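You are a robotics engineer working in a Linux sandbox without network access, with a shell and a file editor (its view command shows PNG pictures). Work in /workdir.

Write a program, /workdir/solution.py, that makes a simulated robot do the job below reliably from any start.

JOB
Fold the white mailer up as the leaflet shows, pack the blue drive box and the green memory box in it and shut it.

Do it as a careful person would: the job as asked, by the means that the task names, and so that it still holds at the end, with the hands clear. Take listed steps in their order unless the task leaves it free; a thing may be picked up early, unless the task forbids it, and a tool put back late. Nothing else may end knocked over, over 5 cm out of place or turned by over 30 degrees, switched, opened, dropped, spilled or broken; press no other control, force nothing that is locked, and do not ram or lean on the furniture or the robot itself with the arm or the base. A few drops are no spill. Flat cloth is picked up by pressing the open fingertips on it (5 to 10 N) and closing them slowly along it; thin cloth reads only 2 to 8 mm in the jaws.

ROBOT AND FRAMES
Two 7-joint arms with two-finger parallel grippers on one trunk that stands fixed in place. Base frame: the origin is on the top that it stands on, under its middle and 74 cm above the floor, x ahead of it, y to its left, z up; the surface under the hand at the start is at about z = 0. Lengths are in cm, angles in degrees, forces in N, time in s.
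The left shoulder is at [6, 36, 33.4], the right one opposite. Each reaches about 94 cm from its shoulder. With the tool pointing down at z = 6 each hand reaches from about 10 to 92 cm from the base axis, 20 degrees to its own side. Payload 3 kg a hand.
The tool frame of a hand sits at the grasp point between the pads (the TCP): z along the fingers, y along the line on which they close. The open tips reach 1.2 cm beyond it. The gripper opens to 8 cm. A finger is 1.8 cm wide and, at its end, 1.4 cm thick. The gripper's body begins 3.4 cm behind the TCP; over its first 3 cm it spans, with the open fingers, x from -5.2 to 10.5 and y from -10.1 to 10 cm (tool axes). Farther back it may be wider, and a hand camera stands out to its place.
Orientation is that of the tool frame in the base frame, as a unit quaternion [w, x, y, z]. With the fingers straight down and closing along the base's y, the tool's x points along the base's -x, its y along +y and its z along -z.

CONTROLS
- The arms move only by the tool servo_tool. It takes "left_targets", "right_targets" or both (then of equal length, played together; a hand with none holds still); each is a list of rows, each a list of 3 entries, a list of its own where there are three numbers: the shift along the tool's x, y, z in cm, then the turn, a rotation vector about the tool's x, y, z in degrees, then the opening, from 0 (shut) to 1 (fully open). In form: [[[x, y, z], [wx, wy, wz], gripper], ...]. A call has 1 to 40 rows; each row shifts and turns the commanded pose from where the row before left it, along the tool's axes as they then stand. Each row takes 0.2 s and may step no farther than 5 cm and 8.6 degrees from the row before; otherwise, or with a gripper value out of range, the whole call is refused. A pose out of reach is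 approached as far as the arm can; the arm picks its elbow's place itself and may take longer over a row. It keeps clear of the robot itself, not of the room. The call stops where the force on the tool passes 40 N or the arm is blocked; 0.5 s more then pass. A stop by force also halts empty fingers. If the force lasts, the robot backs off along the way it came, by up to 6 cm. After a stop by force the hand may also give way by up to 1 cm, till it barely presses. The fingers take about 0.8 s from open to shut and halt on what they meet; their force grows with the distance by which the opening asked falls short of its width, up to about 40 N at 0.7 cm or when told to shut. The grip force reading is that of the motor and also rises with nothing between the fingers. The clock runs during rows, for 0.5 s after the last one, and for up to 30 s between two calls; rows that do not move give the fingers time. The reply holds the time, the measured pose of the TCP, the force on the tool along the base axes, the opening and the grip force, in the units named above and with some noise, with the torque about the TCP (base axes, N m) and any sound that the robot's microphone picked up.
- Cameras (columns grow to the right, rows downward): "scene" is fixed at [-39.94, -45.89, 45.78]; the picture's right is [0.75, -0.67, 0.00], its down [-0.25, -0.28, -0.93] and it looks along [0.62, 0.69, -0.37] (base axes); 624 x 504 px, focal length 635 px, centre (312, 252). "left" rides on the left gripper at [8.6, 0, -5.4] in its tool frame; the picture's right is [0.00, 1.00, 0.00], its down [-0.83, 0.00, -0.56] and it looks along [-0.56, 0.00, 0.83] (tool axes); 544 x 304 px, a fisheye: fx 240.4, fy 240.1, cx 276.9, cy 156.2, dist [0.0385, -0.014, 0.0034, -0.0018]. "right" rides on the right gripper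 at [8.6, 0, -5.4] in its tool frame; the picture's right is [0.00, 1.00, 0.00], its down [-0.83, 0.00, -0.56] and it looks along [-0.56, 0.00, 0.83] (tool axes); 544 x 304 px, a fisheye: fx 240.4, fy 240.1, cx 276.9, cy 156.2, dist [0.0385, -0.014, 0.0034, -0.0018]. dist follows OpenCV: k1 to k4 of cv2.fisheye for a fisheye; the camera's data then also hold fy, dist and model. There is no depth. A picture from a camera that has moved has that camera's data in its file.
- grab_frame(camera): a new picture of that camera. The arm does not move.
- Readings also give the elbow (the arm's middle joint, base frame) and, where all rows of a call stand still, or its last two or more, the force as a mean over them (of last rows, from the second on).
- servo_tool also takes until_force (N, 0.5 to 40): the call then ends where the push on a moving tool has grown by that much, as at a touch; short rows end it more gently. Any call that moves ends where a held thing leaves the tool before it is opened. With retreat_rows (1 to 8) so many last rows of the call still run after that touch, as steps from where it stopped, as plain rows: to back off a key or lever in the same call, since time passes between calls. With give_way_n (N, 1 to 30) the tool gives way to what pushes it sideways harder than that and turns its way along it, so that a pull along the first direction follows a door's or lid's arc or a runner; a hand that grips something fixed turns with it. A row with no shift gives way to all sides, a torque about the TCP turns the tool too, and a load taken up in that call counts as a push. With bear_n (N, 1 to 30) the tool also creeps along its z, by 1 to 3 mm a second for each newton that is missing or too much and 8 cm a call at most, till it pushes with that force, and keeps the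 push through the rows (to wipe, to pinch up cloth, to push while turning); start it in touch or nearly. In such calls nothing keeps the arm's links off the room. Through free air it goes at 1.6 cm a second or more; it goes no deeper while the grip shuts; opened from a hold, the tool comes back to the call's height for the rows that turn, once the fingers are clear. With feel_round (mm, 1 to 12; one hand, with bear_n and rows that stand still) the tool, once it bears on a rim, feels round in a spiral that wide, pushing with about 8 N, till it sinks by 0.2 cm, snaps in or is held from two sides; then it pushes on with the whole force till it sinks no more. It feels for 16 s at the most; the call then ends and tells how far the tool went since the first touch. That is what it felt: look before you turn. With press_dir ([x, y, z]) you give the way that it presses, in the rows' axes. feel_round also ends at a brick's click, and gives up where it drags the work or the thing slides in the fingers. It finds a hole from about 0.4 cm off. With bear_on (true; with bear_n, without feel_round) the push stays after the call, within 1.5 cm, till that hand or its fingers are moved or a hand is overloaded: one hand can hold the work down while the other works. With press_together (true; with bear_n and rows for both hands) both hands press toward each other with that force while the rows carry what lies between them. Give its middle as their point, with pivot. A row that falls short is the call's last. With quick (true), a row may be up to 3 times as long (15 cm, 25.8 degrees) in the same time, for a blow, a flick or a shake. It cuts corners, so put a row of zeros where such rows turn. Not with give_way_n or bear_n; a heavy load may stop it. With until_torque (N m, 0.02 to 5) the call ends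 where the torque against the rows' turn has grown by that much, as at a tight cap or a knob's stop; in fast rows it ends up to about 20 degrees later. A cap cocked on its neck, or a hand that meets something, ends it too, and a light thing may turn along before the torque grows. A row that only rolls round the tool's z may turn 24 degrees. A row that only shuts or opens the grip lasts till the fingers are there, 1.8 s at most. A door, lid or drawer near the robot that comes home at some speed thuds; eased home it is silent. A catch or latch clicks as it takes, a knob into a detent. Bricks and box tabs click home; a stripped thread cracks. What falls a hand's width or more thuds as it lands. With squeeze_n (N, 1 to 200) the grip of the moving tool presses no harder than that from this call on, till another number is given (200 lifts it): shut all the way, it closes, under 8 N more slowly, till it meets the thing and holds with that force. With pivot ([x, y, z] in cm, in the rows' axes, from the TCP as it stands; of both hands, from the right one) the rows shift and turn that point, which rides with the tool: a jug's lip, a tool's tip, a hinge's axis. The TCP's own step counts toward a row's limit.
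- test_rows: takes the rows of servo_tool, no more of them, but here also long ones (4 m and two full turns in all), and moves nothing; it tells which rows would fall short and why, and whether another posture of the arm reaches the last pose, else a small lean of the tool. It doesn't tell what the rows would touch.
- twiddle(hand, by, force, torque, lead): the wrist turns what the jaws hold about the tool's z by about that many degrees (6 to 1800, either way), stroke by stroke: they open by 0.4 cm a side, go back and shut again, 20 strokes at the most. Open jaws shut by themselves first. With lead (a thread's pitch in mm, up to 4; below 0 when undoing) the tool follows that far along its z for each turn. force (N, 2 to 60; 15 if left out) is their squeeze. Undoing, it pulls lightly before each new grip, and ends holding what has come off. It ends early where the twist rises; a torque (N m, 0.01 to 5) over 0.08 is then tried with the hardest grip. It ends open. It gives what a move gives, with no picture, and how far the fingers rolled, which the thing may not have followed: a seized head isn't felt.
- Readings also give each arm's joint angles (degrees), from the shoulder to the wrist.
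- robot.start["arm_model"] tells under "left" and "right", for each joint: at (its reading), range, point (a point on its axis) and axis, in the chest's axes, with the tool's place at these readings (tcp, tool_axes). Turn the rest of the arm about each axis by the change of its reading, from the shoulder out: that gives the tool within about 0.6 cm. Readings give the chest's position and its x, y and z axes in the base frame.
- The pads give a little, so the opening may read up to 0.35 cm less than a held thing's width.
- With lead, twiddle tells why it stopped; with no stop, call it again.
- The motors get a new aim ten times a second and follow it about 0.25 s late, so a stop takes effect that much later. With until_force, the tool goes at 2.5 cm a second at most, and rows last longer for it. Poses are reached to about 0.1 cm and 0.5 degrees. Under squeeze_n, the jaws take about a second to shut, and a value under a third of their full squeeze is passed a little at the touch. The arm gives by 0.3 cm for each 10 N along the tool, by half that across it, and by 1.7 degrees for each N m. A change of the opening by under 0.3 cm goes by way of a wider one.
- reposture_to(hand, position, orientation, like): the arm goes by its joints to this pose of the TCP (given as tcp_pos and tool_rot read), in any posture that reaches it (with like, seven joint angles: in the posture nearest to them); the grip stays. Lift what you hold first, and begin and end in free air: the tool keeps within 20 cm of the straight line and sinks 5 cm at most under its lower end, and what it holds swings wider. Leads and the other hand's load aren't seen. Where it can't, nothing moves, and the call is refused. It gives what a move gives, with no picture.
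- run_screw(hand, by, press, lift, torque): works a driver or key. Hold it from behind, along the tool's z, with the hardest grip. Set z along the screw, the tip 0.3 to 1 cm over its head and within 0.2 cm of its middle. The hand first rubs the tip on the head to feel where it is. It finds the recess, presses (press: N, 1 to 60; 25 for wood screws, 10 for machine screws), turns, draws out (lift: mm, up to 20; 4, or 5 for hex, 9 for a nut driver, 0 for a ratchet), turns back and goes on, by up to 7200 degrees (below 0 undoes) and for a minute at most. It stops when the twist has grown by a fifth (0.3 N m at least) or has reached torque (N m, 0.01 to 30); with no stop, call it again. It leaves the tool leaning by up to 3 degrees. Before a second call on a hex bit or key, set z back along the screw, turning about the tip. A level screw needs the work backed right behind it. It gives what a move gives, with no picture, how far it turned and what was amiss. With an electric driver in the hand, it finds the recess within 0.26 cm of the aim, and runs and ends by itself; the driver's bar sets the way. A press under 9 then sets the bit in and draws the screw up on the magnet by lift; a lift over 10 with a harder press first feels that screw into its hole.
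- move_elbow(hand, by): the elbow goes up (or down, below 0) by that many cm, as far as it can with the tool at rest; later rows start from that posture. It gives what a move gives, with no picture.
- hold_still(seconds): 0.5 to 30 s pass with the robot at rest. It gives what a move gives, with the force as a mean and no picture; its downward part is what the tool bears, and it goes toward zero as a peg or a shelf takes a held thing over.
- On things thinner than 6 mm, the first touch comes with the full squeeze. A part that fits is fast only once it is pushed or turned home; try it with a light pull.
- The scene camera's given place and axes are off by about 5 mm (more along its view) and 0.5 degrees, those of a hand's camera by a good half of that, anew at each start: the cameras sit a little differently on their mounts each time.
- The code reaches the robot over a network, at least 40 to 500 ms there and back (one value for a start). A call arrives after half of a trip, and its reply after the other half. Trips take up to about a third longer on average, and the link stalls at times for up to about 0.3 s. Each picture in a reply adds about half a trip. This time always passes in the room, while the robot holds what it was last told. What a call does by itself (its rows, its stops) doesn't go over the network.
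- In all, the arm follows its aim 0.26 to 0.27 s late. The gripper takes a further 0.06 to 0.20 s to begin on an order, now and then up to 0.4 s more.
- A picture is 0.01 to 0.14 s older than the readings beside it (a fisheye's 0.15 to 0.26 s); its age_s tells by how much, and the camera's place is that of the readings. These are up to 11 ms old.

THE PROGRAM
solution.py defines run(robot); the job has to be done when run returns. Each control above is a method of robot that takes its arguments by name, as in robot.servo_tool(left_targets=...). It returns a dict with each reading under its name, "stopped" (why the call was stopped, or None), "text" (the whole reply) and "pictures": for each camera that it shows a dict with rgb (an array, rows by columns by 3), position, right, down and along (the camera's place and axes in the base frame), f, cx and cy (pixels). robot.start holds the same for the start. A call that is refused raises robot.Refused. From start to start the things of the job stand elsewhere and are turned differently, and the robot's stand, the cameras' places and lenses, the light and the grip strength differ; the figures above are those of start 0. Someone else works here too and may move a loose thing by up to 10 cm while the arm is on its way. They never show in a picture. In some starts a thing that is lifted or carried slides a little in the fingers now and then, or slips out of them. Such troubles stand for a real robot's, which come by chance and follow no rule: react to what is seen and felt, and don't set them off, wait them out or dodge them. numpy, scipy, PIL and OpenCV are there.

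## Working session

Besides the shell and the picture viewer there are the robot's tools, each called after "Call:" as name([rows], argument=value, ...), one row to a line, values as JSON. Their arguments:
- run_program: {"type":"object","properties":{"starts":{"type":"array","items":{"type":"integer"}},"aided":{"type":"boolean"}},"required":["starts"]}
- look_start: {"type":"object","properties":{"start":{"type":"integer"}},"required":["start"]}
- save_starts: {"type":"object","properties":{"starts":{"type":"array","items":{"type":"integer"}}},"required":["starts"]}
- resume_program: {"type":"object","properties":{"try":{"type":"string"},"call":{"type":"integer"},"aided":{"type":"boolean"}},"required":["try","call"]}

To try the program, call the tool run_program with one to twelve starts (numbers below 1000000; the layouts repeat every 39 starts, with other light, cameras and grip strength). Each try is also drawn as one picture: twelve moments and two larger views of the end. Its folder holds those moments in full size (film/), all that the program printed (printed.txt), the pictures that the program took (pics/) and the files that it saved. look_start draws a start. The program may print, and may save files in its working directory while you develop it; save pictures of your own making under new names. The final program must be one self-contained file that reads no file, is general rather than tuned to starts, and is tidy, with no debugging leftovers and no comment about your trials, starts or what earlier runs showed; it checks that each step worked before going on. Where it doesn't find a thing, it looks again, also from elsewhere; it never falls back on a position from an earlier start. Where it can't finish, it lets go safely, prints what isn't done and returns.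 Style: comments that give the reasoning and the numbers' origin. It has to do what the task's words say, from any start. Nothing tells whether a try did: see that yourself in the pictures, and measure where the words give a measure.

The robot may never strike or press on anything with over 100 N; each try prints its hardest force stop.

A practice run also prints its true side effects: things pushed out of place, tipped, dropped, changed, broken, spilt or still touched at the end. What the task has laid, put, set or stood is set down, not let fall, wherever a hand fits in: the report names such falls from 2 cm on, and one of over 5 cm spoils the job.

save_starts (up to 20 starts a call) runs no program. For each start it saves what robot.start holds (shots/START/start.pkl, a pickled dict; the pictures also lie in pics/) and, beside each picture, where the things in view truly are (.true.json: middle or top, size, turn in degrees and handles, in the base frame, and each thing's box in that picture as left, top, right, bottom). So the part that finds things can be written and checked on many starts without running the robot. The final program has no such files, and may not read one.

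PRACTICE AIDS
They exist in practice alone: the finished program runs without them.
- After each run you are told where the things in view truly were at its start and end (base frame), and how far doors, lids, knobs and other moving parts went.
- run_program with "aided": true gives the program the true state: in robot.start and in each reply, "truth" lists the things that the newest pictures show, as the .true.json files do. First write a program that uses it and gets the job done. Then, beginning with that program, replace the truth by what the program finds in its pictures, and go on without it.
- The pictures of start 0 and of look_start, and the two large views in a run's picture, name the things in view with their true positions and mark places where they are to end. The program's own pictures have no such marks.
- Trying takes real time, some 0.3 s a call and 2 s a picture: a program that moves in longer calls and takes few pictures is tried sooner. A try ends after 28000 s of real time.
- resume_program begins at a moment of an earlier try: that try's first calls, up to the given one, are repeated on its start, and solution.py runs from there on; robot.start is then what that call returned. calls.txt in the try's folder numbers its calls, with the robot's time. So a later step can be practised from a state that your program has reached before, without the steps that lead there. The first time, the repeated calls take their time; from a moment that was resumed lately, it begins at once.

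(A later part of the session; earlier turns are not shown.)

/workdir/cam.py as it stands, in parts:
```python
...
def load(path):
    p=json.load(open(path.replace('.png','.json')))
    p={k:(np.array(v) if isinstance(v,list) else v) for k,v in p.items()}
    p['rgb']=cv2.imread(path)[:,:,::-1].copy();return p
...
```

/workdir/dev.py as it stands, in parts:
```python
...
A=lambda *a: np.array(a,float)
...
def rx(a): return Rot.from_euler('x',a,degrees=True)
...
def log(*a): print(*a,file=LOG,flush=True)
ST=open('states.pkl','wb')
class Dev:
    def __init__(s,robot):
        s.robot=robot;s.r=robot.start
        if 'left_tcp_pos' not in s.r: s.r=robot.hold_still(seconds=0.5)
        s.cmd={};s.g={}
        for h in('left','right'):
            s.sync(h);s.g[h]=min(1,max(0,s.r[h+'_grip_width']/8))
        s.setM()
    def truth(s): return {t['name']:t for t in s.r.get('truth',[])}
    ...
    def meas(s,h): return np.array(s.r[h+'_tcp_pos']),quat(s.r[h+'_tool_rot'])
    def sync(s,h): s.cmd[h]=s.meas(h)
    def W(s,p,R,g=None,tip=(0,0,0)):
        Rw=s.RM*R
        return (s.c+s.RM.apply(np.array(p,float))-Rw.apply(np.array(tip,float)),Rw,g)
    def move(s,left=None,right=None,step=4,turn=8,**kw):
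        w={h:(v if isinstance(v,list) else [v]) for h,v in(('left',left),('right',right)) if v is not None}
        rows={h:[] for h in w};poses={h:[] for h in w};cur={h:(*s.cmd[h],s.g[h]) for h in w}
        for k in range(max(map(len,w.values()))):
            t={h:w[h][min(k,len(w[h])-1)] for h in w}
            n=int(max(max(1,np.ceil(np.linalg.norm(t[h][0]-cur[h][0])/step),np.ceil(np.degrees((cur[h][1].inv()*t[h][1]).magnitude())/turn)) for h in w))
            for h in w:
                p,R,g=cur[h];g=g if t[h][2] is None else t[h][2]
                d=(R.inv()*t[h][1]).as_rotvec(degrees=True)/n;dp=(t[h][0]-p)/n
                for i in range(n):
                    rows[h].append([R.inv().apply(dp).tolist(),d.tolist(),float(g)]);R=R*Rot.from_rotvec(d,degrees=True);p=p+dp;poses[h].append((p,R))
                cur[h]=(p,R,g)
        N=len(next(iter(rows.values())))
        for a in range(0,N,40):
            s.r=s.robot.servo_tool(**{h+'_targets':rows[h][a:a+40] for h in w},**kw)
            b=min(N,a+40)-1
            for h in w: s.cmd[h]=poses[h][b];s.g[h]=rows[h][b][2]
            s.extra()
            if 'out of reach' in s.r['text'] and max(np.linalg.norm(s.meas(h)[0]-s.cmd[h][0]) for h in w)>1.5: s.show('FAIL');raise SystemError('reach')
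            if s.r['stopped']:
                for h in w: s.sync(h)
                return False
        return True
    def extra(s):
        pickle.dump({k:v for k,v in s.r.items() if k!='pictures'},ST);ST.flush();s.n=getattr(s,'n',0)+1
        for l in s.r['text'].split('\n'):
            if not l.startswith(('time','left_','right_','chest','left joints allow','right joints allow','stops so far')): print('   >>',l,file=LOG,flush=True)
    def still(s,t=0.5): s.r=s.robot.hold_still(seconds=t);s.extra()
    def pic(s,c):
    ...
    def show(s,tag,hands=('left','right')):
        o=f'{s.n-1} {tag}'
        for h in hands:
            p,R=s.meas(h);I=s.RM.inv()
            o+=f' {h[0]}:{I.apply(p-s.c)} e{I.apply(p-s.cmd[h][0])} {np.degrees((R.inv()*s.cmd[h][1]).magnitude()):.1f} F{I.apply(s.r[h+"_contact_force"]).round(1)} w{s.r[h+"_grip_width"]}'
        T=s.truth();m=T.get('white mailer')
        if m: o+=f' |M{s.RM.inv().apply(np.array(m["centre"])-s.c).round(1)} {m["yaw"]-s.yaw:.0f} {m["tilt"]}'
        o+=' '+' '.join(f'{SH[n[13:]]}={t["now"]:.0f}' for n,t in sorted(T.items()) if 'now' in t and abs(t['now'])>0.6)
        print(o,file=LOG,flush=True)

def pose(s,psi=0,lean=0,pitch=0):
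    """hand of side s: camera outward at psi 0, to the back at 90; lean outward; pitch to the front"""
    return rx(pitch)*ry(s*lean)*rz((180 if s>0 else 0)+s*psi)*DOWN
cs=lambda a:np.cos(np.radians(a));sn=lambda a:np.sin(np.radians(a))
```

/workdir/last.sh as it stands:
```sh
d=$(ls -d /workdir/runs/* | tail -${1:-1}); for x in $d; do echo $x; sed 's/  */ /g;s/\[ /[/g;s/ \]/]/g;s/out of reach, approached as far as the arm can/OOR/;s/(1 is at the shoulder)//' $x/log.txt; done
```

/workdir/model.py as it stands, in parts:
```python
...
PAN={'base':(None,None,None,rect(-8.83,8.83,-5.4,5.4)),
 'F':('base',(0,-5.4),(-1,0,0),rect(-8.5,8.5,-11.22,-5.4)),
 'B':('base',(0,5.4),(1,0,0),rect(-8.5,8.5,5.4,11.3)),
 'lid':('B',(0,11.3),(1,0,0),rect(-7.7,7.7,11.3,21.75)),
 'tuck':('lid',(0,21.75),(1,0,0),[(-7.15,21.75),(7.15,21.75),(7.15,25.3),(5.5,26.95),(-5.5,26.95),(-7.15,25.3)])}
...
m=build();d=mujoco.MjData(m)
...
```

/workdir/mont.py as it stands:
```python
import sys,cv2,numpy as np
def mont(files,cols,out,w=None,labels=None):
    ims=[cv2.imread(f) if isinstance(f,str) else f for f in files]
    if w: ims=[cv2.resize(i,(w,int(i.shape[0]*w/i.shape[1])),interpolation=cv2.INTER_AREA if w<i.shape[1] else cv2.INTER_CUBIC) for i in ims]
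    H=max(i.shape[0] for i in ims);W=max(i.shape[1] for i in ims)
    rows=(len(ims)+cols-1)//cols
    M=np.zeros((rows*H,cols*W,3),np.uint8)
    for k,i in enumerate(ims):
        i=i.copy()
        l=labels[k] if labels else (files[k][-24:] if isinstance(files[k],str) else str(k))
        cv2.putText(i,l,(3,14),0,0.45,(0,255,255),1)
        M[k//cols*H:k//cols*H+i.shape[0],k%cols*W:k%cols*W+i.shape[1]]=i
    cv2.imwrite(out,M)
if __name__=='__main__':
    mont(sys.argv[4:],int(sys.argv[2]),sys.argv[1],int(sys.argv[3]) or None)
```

Call:
resume_program(try="013_start10", call=15, aided=true)

```text
start 10: the program crashed; ended at 41 s after 6 calls; force stops 0; side effects: mailer is still touched; mailer back is still touched; mailer lid is still touched; picture: runs/015_start10/film.png
truly, at the start (base frame, cm): white mailer middle [21.1, -2.2, 0.2], turned 90.0 degrees; blue drive box middle [30.6, -29.8, 0.8], turned -65.0 degrees; white mailer inside top [20.7, -2.2, 0.3], turned 90.0 degrees; green memory box middle [29.6, 29.7, 0.8], turned 146.0 degrees
truly, at the end (base frame, cm): white mailer middle [32.4, -1.1, 0.2], turned 93.0 degrees; blue drive box middle [30.6, -29.8, 0.8], turned -65.0 degrees; white mailer inside top [32.0, -1.1, 0.3], turned 93.0 degrees; green memory box middle [29.6, 29.7, 0.8], turned 146.0 degrees; white mailer left back ear middle [24.8, -12.4, 0.2], turned to 0.1 degrees (shut 90.0, open 0.0); white mailer right lid wing middle [15.4, 7.9, 0.2], turned to 1.4 degrees (shut 90.0, open 0.0); white mailer back wall middle [24.1, -1.5, 0.2], turned to 0.0 degrees (shut 90.0, open 0.0); white mailer left lid wing middle [16.3, -11.8, 0.2], turned to 0.0 degrees (shut 90.0, open 0.0); white mailer lid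 middle [15.9, -1.9, 0.2], turned to 0.0 degrees (shut 90.0, open 0.0); white mailer right back ear middle [23.7, 9.3, 0.2], turned to 0.0 degrees (shut 90.0, open 0.0); white mailer left outer wall middle [33.0, -12.9, 0.2], turned to 0.0 degrees (shut 90.0, open 0.0); white mailer tuck flap middle [8.1, -2.3, 0.2], turned to 0.0 degrees (shut 90.0, open 0.0); white mailer left wall top middle [33.2, -16.2, 0.2], turned to -0.0 degrees (shut 90.0, open 0.0); white mailer left inner wall middle [33.3, -19.4, 0.2], turned to -0.0 degrees (shut 90.0, open 0.0); white mailer right outer wall middle [31.8, 10.7, 0.2], turned to -0.0 degrees (shut 90.0, open 0.0); white mailer right wall top middle [31.7, 14.0, 0.2], turned to 0.0 degrees (shut 90.0, open 0.0)
truly, parts that move: white mailer front wall turns from 90 (shut) to 0 (open) degrees: 0 at the start, 0 to 0.1 on the way, 0.1 at the end; white mailer back wall turns from 90 (shut) to 0 (open) degrees: -0 at the start, -0 to -0 on the way, 0 at the end; white mailer right outer wall turns from 90 (shut) to 0 (open) degrees: -0 at the start, -0 to -0 on the way, -0 at the end; white mailer right front ear turns from 90 (shut) to 0 (open) degrees: -0 at the start, -0 to -0 on the way, 0 at the end; white mailer left outer wall turns from 90 (shut) to 0 (open) degrees: -0 at the start, -0 to -0 on the way, 0 at the end; white mailer left front ear turns from 90 (shut) to 0 (open) degrees: -0 at the start, -0 to -0 on the way, 0 at the end; white mailer right wall top turns from 90 (shut) to 0 (open) degrees: 0 at the start, 0 to 0 on the way, 0 at the end; white mailer right back ear turns from 90 (shut) to 0 (open) degrees: 0 at the start, 0 to 0 on the way, 0 at the end
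Traceback (most recent call last):
  File "solution.py", line 14, in run
    d.move(left=[arc(a,4) for a in range(50,121,10)],step=1);d.show('up',L);log(d.r['left_joint angles'])
    ~~~~~~^^^^^^^^^^^^^^^^^^^^^^^^^^^^^^^^^^^^^^^^^^^^^^^^^^
  File "/workdir/dev.py", line 49, in move
    if 'out of reach' in s.r['text'] and max(np.linalg.norm(s.meas(h)[0]-s.cmd[h][0]) for h in w)>1.5: s.show('FAIL');raise SystemError('reach')
                                                                                                                      ^^^^^^^^^^^^^^^^^^^^^^^^^^
SystemError: reach
```

```bash
cd /workdir; sh last.sh
```

```text
/workdir/runs/015_start10
16 [32.5 -1.1 0.] 92.0
1 hold l:[14.14 2.96 16.32] e[0.14 -0.04 0.1] 0.3 F[-0.6 0.1 0.] w0.01 r:[-6.95 10.01 1.65] e[0.26 0.01 0.55] 0.3 F[-0.3 0.1 10.3] w7.99 |M[0. 0. 0.2] 0 0 
2 pre l:[14.37 16.57 2.26] e[-0.02 0.07 0.06] 0.3 F[-0.4 -0.1 -0.2] w0.01 |M[0. 0. 0.2] 0 0 
[-26.2, -31.6, 123.1, 166.4, 100.1, 26.3, -87.8]
3 push l:[13.27 16.48 1.4] e[0.33 -0.02 0.15] 0.5 F[6.6 0.5 -0.4] w0.01 |M[0. 0.1 0.2] 1 0 
4 lift l:[12.14 16.46 4.28] e[0.12 -0.04 0.21] 0.3 F[-0.1 0.2 -0.5] w0.01 |M[0. 0.1 0.2] 1 0 rw=1
 >> left hand OOR: row 7 (row 7: the arm would meet the other arm; short by 0.7 cm and 0.0 degrees)
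5 FAIL l:[8.11 16.5 5.49] e[1.39 -0. 0.63] 0.3 F[0.2 -0.4 0.5] w0.01 r:[-7.03 10. 1.65] e[0.19 0. 0.55] 0.3 F[-1.1 -0.9 10.5] w7.99 |M[0. 0.1 0.2] 1 0 rw=1
```

```bash
cd /workdir; cat > solution.py <<'E'
import sys; sys.path.insert(0,'/workdir')
from dev import *
TIP=(0,0,1.22)
def run(robot):
    d=Dev(robot);W=d.W;L=['left']
    Rh=pose(-1,0,20)
    d.move(right=[W([-7,15,10],Rh,1,TIP),W([-7,15,1.2],Rh,1,TIP)],left=W([14,3,15],pose(1),0,TIP));d.move(right=W([-7,15,-.5],Rh,1,TIP),step=.2);d.show('hold')
    Rp=pose(1);C=(-.89,0,1.22)
    arc=lambda a,r,t=0:W([7.7+r*cs(a)+(.15+t)*sn(a),17,.15+r*sn(a)-(.15+t)*cs(a)],Rp,0,C)
    d.move(left=[W([13.5,17,5],Rp,0,C),W([13.5,17,.6],Rp,0,C)]);d.show('pre',L)
    for t in(-.2,-.1,0,.1,.2,.3):
        d.move(left=[arc(0,5.6,t)]*3,step=.3);d.show(f'dn{t}',L)
    for r in(5,4.8,4.6,4.4,4.2):
        d.move(left=[arc(0,r,.2)]*3,step=.3);d.show(f'r{r}',L)
    for a in(3,6,9,12,15,18,22,26,30,35,40,50,60):
        d.move(left=[arc(a,4.2,.2)]*4,step=.3);d.show(f'a{a}',L)
    d.move(left=[arc(60,7)]);d.show('off')
E
```

```text
(no output)
```

Call:
resume_program(try="013_start10", call=15, aided=true)

```text
start 10: the program crashed; ended at 29 s after 1 calls; force stops 0; side effects: none; picture: runs/016_start10/film.png
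truly, at the start (base frame, cm): white mailer middle [21.1, -2.2, 0.2], turned 90.0 degrees; blue drive box middle [30.6, -29.8, 0.8], turned -65.0 degrees; white mailer inside top [20.7, -2.2, 0.3], turned 90.0 degrees; green memory box middle [29.6, 29.7, 0.8], turned 146.0 degrees
truly, at the end (base frame, cm): white mailer middle [32.5, -1.1, 0.2], turned 92.0 degrees; blue drive box middle [30.6, -29.8, 0.8], turned -65.0 degrees; white mailer inside top [32.1, -1.1, 0.3], turned 92.0 degrees; green memory box middle [29.6, 29.7, 0.8], turned 146.0 degrees; white mailer left back ear middle [24.7, -12.3, 0.2], turned to 0.1 degrees (shut 90.0, open 0.0); white mailer left lid wing middle [16.3, -11.6, 0.2], turned to 0.0 degrees (shut 90.0, open 0.0); white mailer left outer wall middle [33.0, -12.9, 0.2], turned to 0.0 degrees (shut 90.0, open 0.0); white mailer left wall top middle [33.1, -16.2, 0.2], turned to -0.0 degrees (shut 90.0, open 0.0); white mailer right wall top middle [31.9, 14.0, 0.2], turned to 0.0 degrees (shut 90.0, open 0.0); white mailer right outer wall middle [32.0, 10.7, 0.2], turned to 0.0 degrees (shut 90.0, open 0.0); white mailer left inner wall middle [33.2, -19.4, 0.2], turned to -0.0 degrees (shut 90.0, open 0.0); white mailer back wall middle [24.1, -1.4, 0.2], turned to 0.0 degrees (shut 90.0, open 0.0); white mailer right inner wall middle [31.8, 17.2, 0.2], turned to 0.0 degrees (shut 90.0, open 0.0); white mailer right back ear middle [23.9, 9.4, 0.2], turned to 0.0 degrees (shut 90.0, open 0.0); white mailer lid middle [16.0, -1.8, 0.2], turned to -0.0 degrees (shut 90.0, open 0.0); white mailer right front ear middle [40.3, 10.1, 0.2], turned to 0.0 degrees (shut 90.0, open 0.0)
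truly, parts that move: white mailer right outer wall turns from 90 (shut) to 0 (open) degrees: 0 at the start, 0 to 0 on the way, 0 at the end; white mailer right wall top turns from 90 (shut) to 0 (open) degrees: 0 at the start, 0 to 0 on the way, 0 at the end; white mailer right back ear turns from 90 (shut) to 0 (open) degrees: 0 at the start, 0 to 0 on the way, 0 at the end; white mailer right inner wall turns from 90 (shut) to 0 (open) degrees: 0 at the start, 0 to 0 on the way, 0 at the end; white mailer left inner wall turns from 90 (shut) to 0 (open) degrees: -0 at the start, -0 to -0 on the way, -0 at the end; white mailer right front ear turns from 90 (shut) to 0 (open) degrees: 0 at the start, 0 to 0 on the way, 0 at the end; white mailer back wall turns from 90 (shut) to 0 (open) degrees: 0 at the start, 0 to 0 on the way, 0 at the end; white mailer left wall top turns from 90 (shut) to 0 (open) degrees: -0 at the start, -0 to -0 on the way, -0 at the end
Traceback (most recent call last):
  File "solution.py", line 7, in run
    d.move(right=[W([-7,15,10],Rh,1,TIP),W([-7,15,1.2],Rh,1,TIP)],left=W([14,3,15],pose(1),0,TIP));d.move(right=W([-7,15,-.5],Rh,1,TIP),step=.2);d.show('hold')
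    ~~~~~~^^^^^^^^^^^^^^^^^^^^^^^^^^^^^^^^^^^^^^^^^^^^^^^^^^^^^^^^^^^^^^^^^^^^^^^^^^^^^^^^^^^^^^^^
  File "/workdir/dev.py", line 49, in move
    if 'out of reach' in s.r['text'] and max(np.linalg.norm(s.meas(h)[0]-s.cmd[h][0]) for h in w)>1.5: s.show('FAIL');raise SystemError('reach')
                                                                                                                      ^^^^^^^^^^^^^^^^^^^^^^^^^^
SystemError: reach
```

```bash
cd /workdir; sh last.sh
```

```text
/workdir/runs/016_start10
 >> right hand OOR: row 7 (row 7: joint 4 at its end ; short by 1.0 cm and 1.0 degrees)
0 FAIL l:[13.45 3.1 18.54] e[-0.55 0.1 2.32] 4.7 F[0.1 -0.1 0.1] w0.01 r:[-11.76 8.99 15.14] e[-4.35 -6.01 12.79] 7.7 F[1. 0.5 0.] w7.99 |M[0. 0. 0.2] 0 0 
```

```bash
cd /workdir; cat > plan.py <<'E'
import json,glob,sys,pickle,cv2,numpy as np
from model import PAN
from mont import mont
def things(s):
    th={}
    for f in glob.glob(f'shots/{s}/pics/*.true.json'):
        for t in json.load(open(f))['things']: th[t['name']]=t
    return th
S=2.4
def px(P): P=np.array(P,float).reshape(-1,2);return np.c_[(65-P[:,1])*S,(72-P[:,0])*S].round().astype(np.int32)
def tf(P,c,yaw): a=np.radians(yaw);return np.array(P)@np.array([[np.cos(a),np.sin(a)],[-np.sin(a),np.cos(a)]])+c[:2]
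def draw(s,extra=None):
    im=np.full((int(92*S),int(130*S),3),70,np.uint8);th=things(s)
    for x in range(0,71,10): cv2.polylines(im,[px([(x,-65),(x,65)])],0,(90,90,90))
    for n,t in th.items():
        if 'size' not in t or 'inside' in n: continue
        c=np.array(t['centre'])
        if n=='white mailer':
            for k,v in PAN.items(): cv2.fillPoly(im,[px(tf(v[3],c,t['yaw']))],(170,170,170) if k=='base' else (230,230,230))
        else:
            a,b=t['size'][0]/2,t['size'][1]/2;col=(255,80,0) if 'blue' in n else (0,200,0) if 'green' in n else (0,200,220) if 'leaf' in n else (0,0,220)
            cv2.fillPoly(im,[px(tf([(-a,-b),(a,-b),(a,b),(-a,b)],c,t['yaw']))],col)
    for c,r in(((0,0),5),((6,36),9),((6,-36),9)): cv2.circle(im,tuple(map(int,px(c)[0])),int(r*S),(0,0,0),1)
    cv2.rectangle(im,(0,0),im.shape[1::-1],(0,0,0),2)
    return im
if __name__=='__main__':
    ss=list(map(int,sys.argv[1:]));mont([draw(s) for s in ss],4 if len(ss)<=16 else 5,'/tmp/m.png',labels=list(map(str,ss)))
E
python plan.py 0 2 3 4 5 8 18 19 20 22 23 26 27 29 35 38
```

```text
(no output)
```

View /tmp/m.png

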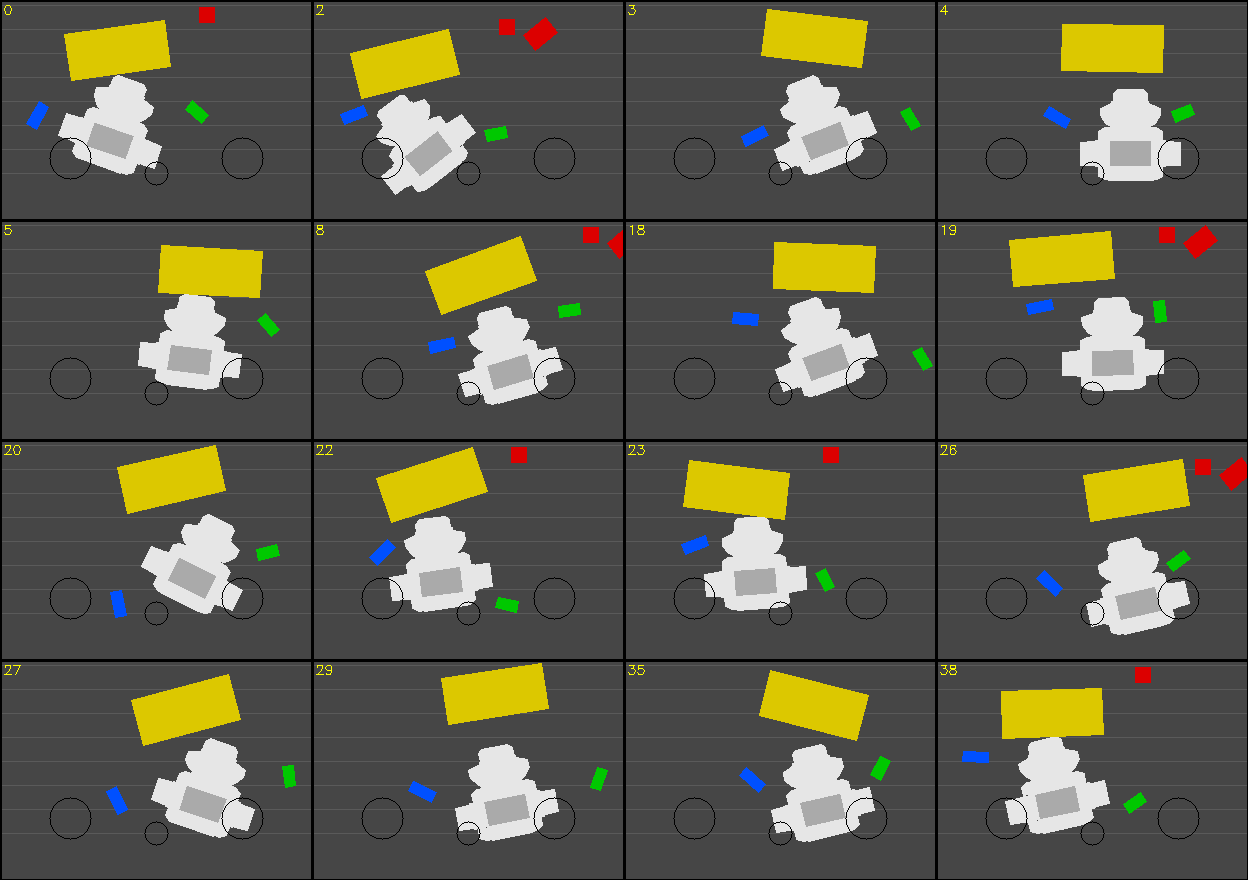

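```bash
cd /workdir; sed -i 's/Rh=pose(-1,0,20)/Rh=pose(-1,0,10,0)/; s/\[-7,15,/[-7,10,/g; s/\[-7,10,-.5\]/[-7,10,-.6]/' solution.py
```

```text
(no output)
```

Call:
resume_program(try="013_start10", call=15, aided=true)

```text
start 10: the program ran to its end; ended at 69 s after 28 calls; force stops 0; side effects: mailer is still touched; mailer back is still touched; mailer lid is still touched; picture: runs/017_start10/film.png
truly, at the start (base frame, cm): white mailer middle [21.1, -2.2, 0.2], turned 90.0 degrees; blue drive box middle [30.6, -29.8, 0.8], turned -65.0 degrees; white mailer inside top [20.7, -2.2, 0.3], turned 90.0 degrees; green memory box middle [29.6, 29.7, 0.8], turned 146.0 degrees
truly, at the end (base frame, cm): white mailer middle [32.5, -1.2, 0.2], turned 93.0 degrees; blue drive box middle [30.6, -29.8, 0.8], turned -65.0 degrees; white mailer inside top [32.1, -1.2, 0.3], turned 93.0 degrees; green memory box middle [29.6, 29.7, 0.8], turned 146.0 degrees; white mailer left back ear middle [24.8, -12.4, 0.2], turned to 0.2 degrees (shut 90.0, open 0.0); white mailer back wall middle [24.1, -1.6, 0.2], turned to -0.0 degrees (shut 90.0, open 0.0); white mailer right lid wing middle [15.5, 7.7, 1.0], turned to 22.7 degrees (shut 90.0, open 0.0); white mailer left lid wing middle [16.4, -11.8, 0.2], turned to 0.4 degrees (shut 90.0, open 0.0); white mailer lid middle [16.0, -2.0, 0.1], turned to 0.1 degrees (shut 90.0, open 0.0); white mailer left outer wall middle [33.0, -13.0, 0.2], turned to 0.1 degrees (shut 90.0, open 0.0); white mailer right back ear middle [23.8, 9.3, 0.2], turned to 0.1 degrees (shut 90.0, open 0.0); white mailer left wall top middle [33.2, -16.3, 0.2], turned to -0.0 degrees (shut 90.0, open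 0.0); white mailer left inner wall middle [33.3, -19.5, 0.2], turned to -0.0 degrees (shut 90.0, open 0.0); white mailer tuck flap middle [8.1, -2.3, 0.2], turned to 0.1 degrees (shut 90.0, open 0.0); white mailer right outer wall middle [31.9, 10.6, 0.2], turned to -0.0 degrees (shut 90.0, open 0.0); white mailer right wall top middle [31.8, 13.9, 0.2], turned to 0.0 degrees (shut 90.0, open 0.0)
truly, parts that move: white mailer right outer wall turns from 90 (shut) to 0 (open) degrees: 0 at the start, 0 to 0 on the way, -0 at the end; white mailer right wall top turns from 90 (shut) to 0 (open) degrees: 0 at the start, 0 to 0 on the way, 0 at the end; white mailer right back ear turns from 90 (shut) to 0 (open) degrees: 0 at the start, 0 to 0.1 on the way, 0.1 at the end; white mailer right inner wall turns from 90 (shut) to 0 (open) degrees: 0 at the start, 0 to 0 on the way, 0 at the end; white mailer left inner wall turns from 90 (shut) to 0 (open) degrees: -0 at the start, -0 to -0 on the way, -0 at the end; white mailer right front ear turns from 90 (shut) to 0 (open) degrees: 0 at the start, 0 to 0 on the way, 0 at the end; white mailer back wall turns from 90 (shut) to 0 (open) degrees: 0 at the start, 0 to 0 on the way, -0 at the end; white mailer left wall top turns from 90 (shut) to 0 (open) degrees: -0 at the start, -0 to -0 on the way, -0 at the end
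```

```bash
cd /workdir; sh last.sh
```

```text
/workdir/runs/017_start10
1 hold l:[14.14 2.97 16.32] e[0.14 -0.03 0.1] 0.3 F[-0.6 0.1 0.] w0.01 r:[-6.91 10.09 1.62] e[0.3 0.09 1.02] 0.4 F[1.6 4. 30.3] w7.99 |M[0. 0. 0.2] 0 0 
2 pre l:[14.36 16.96 1.9] e[-0.03 -0.04 0.08] 0.3 F[0.8 -0.3 -0.3] w0.01 |M[0. 0. 0.2] 0 0 
3 dn-0.2 l:[14.26 17.02 1.55] e[0.07 0.02 0.13] 0.3 F[-0.7 0.4 0.5] w0.01 |M[0. 0. 0.2] 0 0 
4 dn-0.1 l:[14.25 17.02 1.55] e[0.06 0.02 0.23] 0.3 F[-0. -0.2 0.8] w0.01 |M[0. 0. 0.2] 0 0 
5 dn0 l:[14.32 16.97 1.45] e[0.13 -0.03 0.23] 0.3 F[0.3 0.3 0.5] w0.01 |M[0. 0. 0.2] 0 0 
6 dn0.1 l:[14.32 16.97 1.37] e[0.13 -0.03 0.25] 0.3 F[0. 0.5 0.9] w0.01 |M[0. 0. 0.2] 0 0 
7 dn0.2 l:[14.32 16.89 1.24] e[0.13 -0.11 0.22] 0.3 F[0.1 0.4 0.1] w0.01 |M[0. 0. 0.2] 0 0 
8 dn0.3 l:[14.32 16.89 1.23] e[0.13 -0.11 0.31] 0.3 F[-0.5 1. 4.3] w0.01 |M[0. 0. 0.2] 0 0 
9 r5 l:[13.73 16.93 1.23] e[0.14 -0.07 0.21] 0.3 F[-0.2 0.2 0.7] w0.01 |M[0. 0. 0.2] 0 0 
10 r4.8 l:[13.5 16.95 1.24] e[0.11 -0.05 0.22] 0.3 F[-0.1 0.2 0.] w0.01 |M[0. 0. 0.2] 0 0 
11 r4.6 l:[13.46 16.93 1.24] e[0.27 -0.07 0.22] 0.3 F[4.2 0.7 0.6] w0.01 |M[0. 0. 0.2] 0 0 
12 r4.4 l:[13.44 16.94 1.23] e[0.45 -0.06 0.21] 0.4 F[10.3 2.5 1.5] w0.01 |M[0. 0. 0.2] 0 0 
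13 r4.2 l:[13.35 16.96 1.24] e[0.56 -0.04 0.22] 0.5 F[13.5 1.7 2.2] w0.01 |M[0. 0. 0.2] 1 0 
14 a3 l:[13.31 17.03 1.38] e[0.51 0.03 0.14] 0.5 F[12.4 3.6 0.3] w0.01 |M[0. 0. 0.2] 1 0 rw=2
15 a6 l:[13.29 16.96 1.67] e[0.49 -0.04 0.21] 0.5 F[11.7 4.6 -0.1] w0.01 |M[-0.1 0. 0.2] 1 0 rw=5
16 a9 l:[13.27 16.96 1.77] e[0.48 -0.04 0.09] 0.6 F[13. 2.4 0.3] w0.01 |M[-0.1 0. 0.2] 1 0 rw=6
17 a12 l:[13.25 16.97 1.94] e[0.48 -0.03 0.04] 0.6 F[12.3 2.7 0.6] w0.01 |M[-0.1 0. 0.2] 1 0 rw=8
18 a15 l:[13.22 16.96 2.25] e[0.48 -0.04 0.13] 0.5 F[9.8 2.7 0.2] w0.01 |M[-0.1 0. 0.2] 1 0 rw=12
19 a18 l:[13.15 16.9 2.51] e[0.46 -0.1 0.17] 0.5 F[8.9 2.4 1.4] w0.01 |M[-0.1 0. 0.2] 1 0 rw=14
20 a22 l:[13.07 16.86 2.81] e[0.45 -0.14 0.19] 0.5 F[12.2 3.6 2.2] w0.01 |M[-0.1 0. 0.2] 1 0 rw=18
21 a26 l:[12.99 16.82 3.05] e[0.48 -0.18 0.15] 0.4 F[13.5 4. 2.7] w0.01 |M[-0.1 0. 0.2] 1 0 rw=20
22 a30 l:[12.85 16.81 3.37] e[0.45 -0.19 0.2] 0.4 F[9.3 1.7 2.] w0.01 |M[-0.1 0. 0.2] 1 0 rw=24
23 a35 l:[12.66 16.82 3.76] e[0.43 -0.18 0.27] 0.4 F[9.7 1.3 3.7] w0.01 |M[-0.1 0. 0.2] 1 0 rw=29
24 a40 l:[12.47 16.81 4.06] e[0.44 -0.19 0.26] 0.4 F[10.6 2. 4.2] w0.01 |M[-0.1 0. 0.2] 1 0 rw=33
25 a50 l:[12.02 16.82 4.68] e[0.47 -0.18 0.32] 0.5 F[10.5 -0.1 6.7] w0.01 |M[-0.1 0. 0.2] 1 0 rw=42
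26 a60 l:[11.4 16.83 5.25] e[0.41 -0.17 0.42] 0.6 F[10.7 -3.6 9.9] w0.01 |M[-0.1 0. 0.2] 1 0 rw=52
27 off l:[12.46 16.9 7.53] e[0.24 -0.1 0.17] 0.3 F[-0.7 0.5 0.6] w0.01 r:[-7.07 10.03 1.63] e[0.14 0.03 1.03] 0.5 F[-2.3 -0.3 31.1] w7.99 |M[-0.1 0. 0.2] 1 0 rw=23
```

```bash
cd /workdir
cat > solution.py <<'E'
import sys; sys.path.insert(0,'/workdir')
from dev import *
TIP=(0,0,1.22)
def run(robot):
    d=Dev(robot);W=d.W;L=['left']
    Rh=pose(-1,0,10);d.cmd['right']=(d.cmd['right'][0]-A(0,0,.9),d.cmd['right'][1])
    Rp=pose(1);C=(-.89,0,1.2)
    arc=lambda a,r:W([7.7+r*cs(a)+.15*sn(a),17,.15+r*sn(a)-.1*cs(a)],Rp,0,C)
    d.move(left=[arc(10,6),arc(15,4.3)],step=1);d.show('push',L)
    d.move(left=[arc(a,4.1) for a in range(20,101,10)],step=1);d.show('up',L)
    d.move(left=[arc(60,4.5),arc(55,9)]);d.show('off',L)
    Rh2=pose(-1,0,20)
    d.move(right=[W([-7,10,3],Rh,1,TIP),W([-6,-4,3],Rh2,1,TIP),W([-6,-4,1.2],Rh2,1,TIP)]);d.move(right=W([-6,-4,-.4],Rh2,1,TIP),step=.2);d.show('hold')
    Rq=pose(1,-90,0,15)
    d.move(left=[W([12,10,12],pose(1,-45,0,15),.8,TIP),W([9,17.4,8],Rq,.8,TIP),W([9,17.4,2.5],Rq,.8,TIP),W([7.7,17.4,2.5],Rq,.8,TIP)],step=2)
    d.move(left=W([7.7,17.4,2.5],Rq,0,TIP));d.show('grip',L);log(d.r['left_joint angles'])
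    def Z(b,l): return W(A(7.7,5.4+5.9*cs(b),.15+5.9*sn(b))+rx(l).apply([0,6.1,2.35]),rx(l)*Rq,0,TIP)
    for b in range(15,151,15):
        ok=d.move(left=[Z(b-7.5,0),Z(b,0)],step=.3)
        d.show(f'Z{b}',L)
        if not ok or np.linalg.norm(d.r['left_contact_force'])>15: break
    d.move(left=[Z(a,0) for a in range(b,int(b*.6)-1,-10)],step=.5);d.show('back',L)
    d.move(left=(*d.cmd['left'],1));d.show('open',L)
    p,R=d.cmd['left'];d.move(left=(p+A(0,0,6),R,1));d.show('away')
E
```

```text
(no output)
```

Call:
resume_program(try="017_start10", call=43, aided=true)

```text
start 10: the program ran to its end; ended at 101 s after 16 calls; force stops 1, the hardest at 40 N; side effects: mailer is still touched; mailer front is still touched; picture: runs/018_start10/film.png
truly, at the start (base frame, cm): white mailer middle [21.1, -2.2, 0.2], turned 90.0 degrees; blue drive box middle [30.6, -29.8, 0.8], turned -65.0 degrees; white mailer inside top [20.7, -2.2, 0.3], turned 90.0 degrees; green memory box middle [29.6, 29.7, 0.8], turned 146.0 degrees
truly, at the end (base frame, cm): white mailer middle [32.5, -1.3, 0.2], turned 93.0 degrees; blue drive box middle [30.6, -29.8, 0.8], turned -65.0 degrees; white mailer inside top [32.1, -1.3, 0.3], turned 93.0 degrees; green memory box middle [29.6, 29.7, 0.8], turned 146.0 degrees; white mailer left front ear middle [41.3, -11.6, 0.2], turned to 1.3 degrees (shut 90.0, open 0.0); white mailer left outer wall middle [33.2, -13.0, 0.2], turned to 0.7 degrees (shut 90.0, open 0.0); white mailer front wall middle [40.8, -0.8, 0.2], turned to -0.1 degrees (shut 90.0, open 0.0); white mailer left wall top middle [33.4, -16.3, 0.2], turned to -0.0 degrees (shut 90.0, open 0.0); white mailer right lid wing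 middle [15.9, 6.8, 3.9], turned to 50.2 degrees (shut 90.0, open 0.0); white mailer left inner wall middle [33.6, -19.5, 0.3], turned to -0.0 degrees (shut 90.0, open 0.0); white mailer left back ear middle [25.0, -12.6, 0.7], turned to 1.4 degrees (shut 90.0, open 0.0); white mailer back wall middle [24.2, -1.8, 0.7], turned to 11.1 degrees (shut 90.0, open 0.0); white mailer lid middle [16.2, -2.2, 2.3], turned to 0.2 degrees (shut 90.0, open 0.0); white mailer right back ear middle [23.7, 9.1, 0.7], turned to 0.1 degrees (shut 90.0, open 0.0); white mailer tuck flap middle [8.5, -2.7, 3.8], turned to 0.1 degrees (shut 90.0, open 0.0); white mailer right front ear middle [40.0, 10.1, 0.2], turned to 0.1 degrees (shut 90.0, open 0.0)
truly, parts that move: white mailer right outer wall turns from 90 (shut) to 0 (open) degrees: 0 at the start, 0 to 0 on the way, 0 at the end; white mailer right wall top turns from 90 (shut) to 0 (open) degrees: 0 at the start, 0 to 0 on the way, 0 at the end; white mailer right back ear turns from 90 (shut) to 0 (open) degrees: 0 at the start, 0 to 0.1 on the way, 0.1 at the end; white mailer right inner wall turns from 90 (shut) to 0 (open) degrees: 0 at the start, 0 to 0 on the way, 0 at the end; white mailer left inner wall turns from 90 (shut) to 0 (open) degrees: -0 at the start, -0 to -0 on the way, -0 at the end; white mailer right front ear turns from 90 (shut) to 0 (open) degrees: 0 at the start, 0 to 0.1 on the way, 0.1 at the end; white mailer back wall turns from 90 (shut) to 0 (open) degrees: 0 at the start, 0 to 33.5 on the way, 11.1 at the end; white mailer left wall top turns from 90 (shut) to 0 (open) degrees: -0 at the start, -0 to -0 on the way, -0 at the end
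```

```bash
cd /workdir; sh last.sh
```

```text
/workdir/runs/018_start10
0 push l:[13.21 17.03 2.52] e[0.43 0.03 0.15] 0.4 F[15.1 2.4 5.9] w0.03 |M[0. 0. 0.2] 0 0 rw=25
1 up l:[7.86 17.09 5.47] e[-0.17 0.09 0.06] 0.3 F[2.5 0.5 0.3] w0.03 |M[0. 0. 0.2] 0 0 rw=103
2 off l:[13.9 17.18 8.77] e[0.02 0.18 0.1] 0.2 F[0.4 -0. 0.] w0.03 |M[0. 0. 0.2] 0 0 rw=50
4 hold l:[13.86 17.24 8.78] e[-0.01 0.24 0.11] 0.3 F[0.4 0.1 0.5] w0.03 r:[-6.73 -3.9 1.7] e[-0.32 0.1 0.95] 0.5 F[-3.7 7.7 31.5] w7.98 |M[0. 0. 0.2] 0 0 rw=50
6 grip l:[7.67 17.06 3.74] e[-0.03 -0.02 0.06] 0.2 F[3.7 0.3 1.4] w0.24 |M[0. 0. 0.2] 0 0 rw=90
[18.7, 16.6, 46.3, 165.1, 10.6, 9.5, -123.2]
7 Z15 l:[7.55 17.05 5.16] e[-0.15 0.16 -0.05] 0.5 F[2.3 0.4 -2.9] w0.24 |M[-0.1 0. 0.6] 0 3 B=6 lbe=2 lfe=3 lo=3 lid=-6 rw=88
8 Z30 l:[7.72 16.6 6.58] e[0.02 0.3 -0.05] 1.2 F[2.4 6.2 -3.3] w0.24 |M[-0. -0.1 1.] -1 6 B=10 F=-1 lbe=5 lfe=6 lo=6 lid=-8 rw=85
9 Z45 l:[7.74 15.77 7.87] e[0.04 0.41 0.02] 1.2 F[5.6 7. -1.2] w0.25 |M[-0. -0.2 1.1] -1 6 B=15 F=-1 lbe=4 lfe=6 lo=6 lid=-5 rw=85
10 Z60 l:[7.79 14.54 8.75] e[0.09 0.41 -0.04] 1.4 F[6.8 7.4 -1.] w0.25 |M[0.1 -0.2 0.6] -1 3 B=25 F=-1 lbe=1 lfe=4 lo=3 lid=-5 rw=88
11 Z75 l:[7.77 13.12 9.38] e[0.07 0.41 0.] 1.6 F[9.1 10.1 1.1] w0.25 |M[-0. -0.2 0.2] -1 0 B=34 lbe=1 lfe=3 lo=1 lid=-4 rw=91
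12 Z90 l:[7.7 11.79 9.68] e[-0. 0.61 0.1] 1.6 F[11.1 12.7 7.3] w0.28 |M[-0. -0.3 0.2] -1 0 B=32 lbe=1 lfe=2 lo=1 lid=10 rw=91
13 back l:[7.45 13.84 8.98] e[-0.25 -0.3 0.19] 1.6 F[-3.5 -9.6 -5.1] w0.27 |M[-0.1 0. 0.4] 1 1 B=25 lbe=1 lfe=2 lo=2 lid=6 rw=88
 >> stopped in row 1 (right hand): the force on the tool passed its limit at 40 N (the readings are from after the stop); the commanded pose is now the measured one
14 open l:[7.5 13.82 8.9] e[0. 0. 0.] 0.0 F[0.7 -0.7 -0.5] w7.84 |M[-0.1 0. 0.2] 0 0 B=11 lbe=1 lfe=1 lo=1 rw=50
15 away l:[7.54 13.8 14.97] e[0.04 -0.01 0.07] 0.2 F[0.3 -0.3 0.2] w8.0 r:[-6.69 -4.03 1.75] e[-0.27 -0.03 1.] 0.5 F[-0.5 -0.3 2.2] w7.99 |M[-0.1 0. 0.2] 0 0 B=11 lbe=1 lfe=1 lo=1 rw=50
```

```bash
cd /workdir
python - <<'E'
s=open('dev.py').read()
s=s.replace("""                for h in w: s.sync(h)
                return False
""","""                for h in w: s.sync(h)
                return False
        for h in w:
            if np.linalg.norm(s.r[h+'_contact_force'])<2.2 or 'bear_n' in kw: s.cmd[h]=(s.meas(h)[0]-(np.array(s.r[h+'_contact_force'])/30 if 'bear_n' in kw else 0),s.cmd[h][1])
""")
s=s.replace("""    def still(s""","""    def hand(s,side): return 'left' if s.RM.apply([side,0,0])[1]>0 else 'right'
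    def go(s,h,*w,**kw): return s.move(**{h:list(w)},**kw)
    def hold(s,h,p,R,g=1,n=25):
        p=A(*p);s.go(h,s.W(p+[0,0,8],R,g,TIP),s.W(p+[0,0,1],R,g,TIP));s.go(h,*[s.W(p+[0,0,.6],R,g,TIP)]*4,bear_n=n,bear_on=True)
    def up(s,h,dz=8,g=None):
        p,R=s.cmd[h];s.go(h,(p+A(0,0,dz),R,g))
    def still(s""")
s=s.replace("class Dev:","TIP=(0,0,1.22)\nclass Dev:")
s=s.replace("o+=f' {h[0]}:{I.apply(p-s.c)} e{I.apply(p-s.cmd[h][0])} {np.degrees((R.inv()*s.cmd[h][1]).magnitude()):.1f} F","o+=f' {h[0]}:{I.apply(p-s.c).round(1)} F")
s=s.replace("abs(t['now'])>0.6","abs(t['now'])>1.6")
s=s.replace("        for h in hands:\n            p,R=s.meas(h);I","        for h in([hands] if isinstance(hands,str) else hands):\n            p,R=s.meas(h);I")
open('dev.py','w').write(s)
E
cat > solution.py <<'E'
import sys; sys.path.insert(0,'/workdir')
from dev import *
def run(robot):
    d=Dev(robot);W=d.W;w=d.hand(1);h=d.hand(-1)
    d.hold(h,(-6,5.4,.3),pose(-1,0,15));d.show('hold',h)
    # front wall
    R=pose(1);C=R.inv().apply([0,1.34,-1.22])
    arc=lambda a,r:W([5,-5.4-r*cs(a)-.15*sn(a),.15+r*sn(a)-.15*cs(a)],R,0,C)
    d.go(w,W([5,-12,6],R,0,C),W([5,-12,.5],R,0,C));d.go(w,arc(-1,6.5))
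    d.go(w,arc(-1,5),step=.2,until_force=3);d.show('touch')
    d.go(w,*[arc(a,5.55) for a in(0,10,20,30,40)],step=.4);d.show('lift')
    d.go(w,arc(40,6.5),arc(20,6.5),arc(25,5),*[arc(a,4.6) for a in range(40,91,10)],step=1);d.show('90',w)
    d.go(w,*[arc(a,4.6) for a in range(100,151,10)],step=1);d.show('150',w)
    d.go(w,arc(110,5),arc(80,5.5),arc(80,9));d.show('off',w)
    # right front ear
    ear=lambda a,r=3.6:W([8.5+r*cs(a)+.15*sn(a)+.89*np.clip(3*sn(a),-1,1),-5.4+r*sn(a)-.15*cs(a)-1.34*np.clip(3*cs(a),-1,1),3.9],R,0,TIP)
    d.go(w,W([12,-9,9],R,0,TIP),ear(-20,3));d.go(w,*[ear(a,3) for a in range(0,91,10)],step=1);d.show('e90',w)
    for a in(110,130,140): d.go(w,ear(a-10,3),ear(a,3),step=1);d.show(f'e{a}',w)
    d.up(w);d.show('off',w)
    # right back ear
    C=R.inv().apply([-.89,0,-1.22])
    arc=lambda a,r:W([8.5+r*cs(a)+.15*sn(a),7.8,.15+r*sn(a)-.15*cs(a)],R,0,C)
    d.go(w,W([14,7.8,8],R,0,C),W([14,7.8,.5],R,0,C));d.go(w,arc(-1,5.5));d.show('down',w)
    d.go(w,*[arc(a,4.5) for a in(-1,10,20,30,40)],step=.4);d.show('lift',w)
    d.go(w,arc(40,5.5),arc(15,5.5),arc(20,4.3),*[arc(a,4) for a in range(40,151,10)],step=1);d.show('150',w)
    d.go(w,arc(110,4.2),arc(75,4.5),arc(75,9));d.show('off')
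E
```

```text
(no output)
```

Call:
resume_program(try="013_start10", call=15, aided=true)

```text
start 10: the program crashed; ended at 31 s after 3 calls; force stops 0; side effects: mailer is still touched; mailer back is still touched; picture: runs/019_start10/film.png
truly, at the start (base frame, cm): white mailer middle [21.1, -2.2, 0.2], turned 90.0 degrees; blue drive box middle [30.6, -29.8, 0.8], turned -65.0 degrees; white mailer inside top [20.7, -2.2, 0.3], turned 90.0 degrees; green memory box middle [29.6, 29.7, 0.8], turned 146.0 degrees
truly, at the end (base frame, cm): white mailer middle [32.5, -1.1, 0.2], turned 92.0 degrees; blue drive box middle [30.6, -29.8, 0.8], turned -65.0 degrees; white mailer inside top [32.1, -1.1, 0.3], turned 92.0 degrees; green memory box middle [29.6, 29.7, 0.8], turned 146.0 degrees; white mailer left back ear middle [24.7, -12.3, 0.2], turned to 0.1 degrees (shut 90.0, open 0.0); white mailer back wall middle [24.1, -1.4, 0.2], turned to -0.0 degrees (shut 90.0, open 0.0); white mailer left outer wall middle [33.0, -12.9, 0.2], turned to 0.0 degrees (shut 90.0, open 0.0); white mailer left wall top middle [33.1, -16.2, 0.2], turned to -0.0 degrees (shut 90.0, open 0.0); white mailer left lid wing middle [16.3, -11.6, 0.2], turned to 0.1 degrees (shut 90.0, open 0.0); white mailer lid middle [16.0, -1.8, 0.2], turned to 0.1 degrees (shut 90.0, open 0.0); white mailer left inner wall middle [33.3, -19.4, 0.2], turned to -0.0 degrees (shut 90.0, open 0.0); white mailer left front ear middle [41.2, -11.6, 0.2], turned to 0.0 degrees (shut 90.0, open 0.0); white mailer front wall middle [40.8, -0.8, 0.2], turned to 0.1 degrees (shut 90.0, open 0.0); white mailer right back ear middle [23.9, 9.4, 0.2], turned to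 0.0 degrees (shut 90.0, open 0.0); white mailer right outer wall middle [32.0, 10.7, 0.2], turned to 0.0 degrees (shut 90.0, open 0.0); white mailer right lid wing middle [15.5, 8.1, 0.2], turned to 0.0 degrees (shut 90.0, open 0.0)
truly, parts that move: white mailer right outer wall turns from 90 (shut) to 0 (open) degrees: 0 at the start, 0 to 0 on the way, 0 at the end; white mailer right wall top turns from 90 (shut) to 0 (open) degrees: 0 at the start, 0 to 0 on the way, 0 at the end; white mailer right back ear turns from 90 (shut) to 0 (open) degrees: 0 at the start, 0 to 0 on the way, 0 at the end; white mailer right inner wall turns from 90 (shut) to 0 (open) degrees: 0 at the start, 0 to 0 on the way, 0 at the end; white mailer left inner wall turns from 90 (shut) to 0 (open) degrees: -0 at the start, -0 to -0 on the way, -0 at the end; white mailer right front ear turns from 90 (shut) to 0 (open) degrees: 0 at the start, 0 to 0 on the way, 0 at the end; white mailer back wall turns from 90 (shut) to 0 (open) degrees: 0 at the start, 0 to 0 on the way, -0 at the end; white mailer left wall top turns from 90 (shut) to 0 (open) degrees: -0 at the start, -0 to -0 on the way, -0 at the end
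Traceback (most recent call last):
  File "solution.py", line 9, in run
    d.go(w,W([5,-12,6],R,0,C),W([5,-12,.5],R,0,C));d.go(w,arc(-1,6.5))
    ~~~~^^^^^^^^^^^^^^^^^^^^^^^^^^^^^^^^^^^^^^^^^^
  File "/workdir/dev.py", line 62, in go
    def go(s,h,*w,**kw): return s.move(**{h:list(w)},**kw)
                                ~~~~~~^^^^^^^^^^^^^^^^^^^^
  File "/workdir/dev.py", line 50, in move
    if 'out of reach' in s.r['text'] and max(np.linalg.norm(s.meas(h)[0]-s.cmd[h][0]) for h in w)>1.5: s.show('FAIL');raise SystemError('reach')
                                                                                                                      ^^^^^^^^^^^^^^^^^^^^^^^^^^
SystemError: reach
```

```bash
cd /workdir; sh last.sh
```

```text
/workdir/runs/019_start10
1 hold r:[-6.2 5.5 1.7] F[-3.4 3.1 24.5] w7.99 |M[0. 0. 0.2] 0 0 
 >> left hand OOR: row 1 (row 1: the arm would meet the other arm; short by 2.4 cm and 2.0 degrees)
2 FAIL l:[11.2 2.5 25.] F[0. 0.5 -0.5] w0.01 r:[-6.2 5.5 1.7] F[-3.3 3.5 25.5] w7.99 |M[0. 0. 0.2] 0 0 
```

```bash
cd /workdir; sed -i "s/    d.hold(h,(-6,5.4,.3)/    d.go(w,W([14,-8,12],pose(1),0,TIP));d.hold(h,(-6,5.4,.3)/" solution.py
```

```text
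(no output)
```

Call:
resume_program(try="013_start10", call=15, aided=true)

```text
start 10: the program crashed; ended at 45 s after 9 calls; force stops 0; side effects: mailer is still touched; mailer back is still touched; picture: runs/020_start10/film.png
truly, at the start (base frame, cm): white mailer middle [21.1, -2.2, 0.2], turned 90.0 degrees; blue drive box middle [30.6, -29.8, 0.8], turned -65.0 degrees; white mailer inside top [20.7, -2.2, 0.3], turned 90.0 degrees; green memory box middle [29.6, 29.7, 0.8], turned 146.0 degrees
truly, at the end (base frame, cm): white mailer middle [32.4, -1.0, 0.2], turned 93.0 degrees; blue drive box middle [30.6, -29.8, 0.8], turned -65.0 degrees; white mailer inside top [32.0, -1.1, 0.3], turned 93.0 degrees; green memory box middle [29.6, 29.7, 0.8], turned 146.0 degrees; white mailer left back ear middle [24.7, -12.3, 0.2], turned to 0.2 degrees (shut 90.0, open 0.0); white mailer back wall middle [24.1, -1.4, 0.2], turned to -0.0 degrees (shut 90.0, open 0.0); white mailer front wall middle [40.7, -0.7, 0.8], turned to 13.2 degrees (shut 90.0, open 0.0); white mailer left outer wall middle [33.0, -12.8, 0.2], turned to 0.1 degrees (shut 90.0, open 0.0); white mailer right front ear middle [40.0, 10.2, 0.8], turned to 0.0 degrees (shut 90.0, open 0.0); white mailer right outer wall middle [31.9, 10.7, 0.2], turned to -0.0 degrees (shut 90.0, open 0.0); white mailer left wall top middle [33.1, -16.1, 0.2], turned to -0.0 degrees (shut 90.0, open 0.0); white mailer left lid wing middle [16.3, -11.7, 0.2], turned to 0.3 degrees (shut 90.0, open 0.0); white mailer right wall top middle [31.7, 14.0, 0.2], turned to 0.0 degrees (shut 90.0, open 0.0); white mailer lid middle [15.9, -1.8, 0.2], turned to 0.2 degrees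 (shut 90.0, open 0.0); white mailer left inner wall middle [33.3, -19.3, 0.2], turned to -0.0 degrees (shut 90.0, open 0.0); white mailer left front ear middle [41.1, -11.5, 0.8], turned to 0.0 degrees (shut 90.0, open 0.0)
truly, parts that move: white mailer right outer wall turns from 90 (shut) to 0 (open) degrees: 0 at the start, 0 to 0 on the way, -0 at the end; white mailer right wall top turns from 90 (shut) to 0 (open) degrees: 0 at the start, 0 to 0 on the way, 0 at the end; white mailer right back ear turns from 90 (shut) to 0 (open) degrees: 0 at the start, 0 to 0 on the way, 0 at the end; white mailer right inner wall turns from 90 (shut) to 0 (open) degrees: 0 at the start, 0 to 0 on the way, 0 at the end; white mailer left inner wall turns from 90 (shut) to 0 (open) degrees: -0 at the start, -0 to -0 on the way, -0 at the end; white mailer right front ear turns from 90 (shut) to 0 (open) degrees: 0 at the start, 0 to 0 on the way, 0 at the end; white mailer back wall turns from 90 (shut) to 0 (open) degrees: 0 at the start, 0 to 0 on the way, -0 at the end; white mailer left wall top turns from 90 (shut) to 0 (open) degrees: -0 at the start, -0 to -0 on the way, -0 at the end
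Traceback (most recent call last):
  File "solution.py", line 13, in run
    d.go(w,*[arc(a,4.6) for a in range(100,151,10)],step=1);d.show('150',w)
    ~~~~^^^^^^^^^^^^^^^^^^^^^^^^^^^^^^^^^^^^^^^^^^^^^^^^^^^
  File "/workdir/dev.py", line 62, in go
    def go(s,h,*w,**kw): return s.move(**{h:list(w)},**kw)
                                ~~~~~~^^^^^^^^^^^^^^^^^^^^
  File "/workdir/dev.py", line 50, in move
    if 'out of reach' in s.r['text'] and max(np.linalg.norm(s.meas(h)[0]-s.cmd[h][0]) for h in w)>1.5: s.show('FAIL');raise SystemError('reach')
                                                                                                                      ^^^^^^^^^^^^^^^^^^^^^^^^^^
SystemError: reach
```

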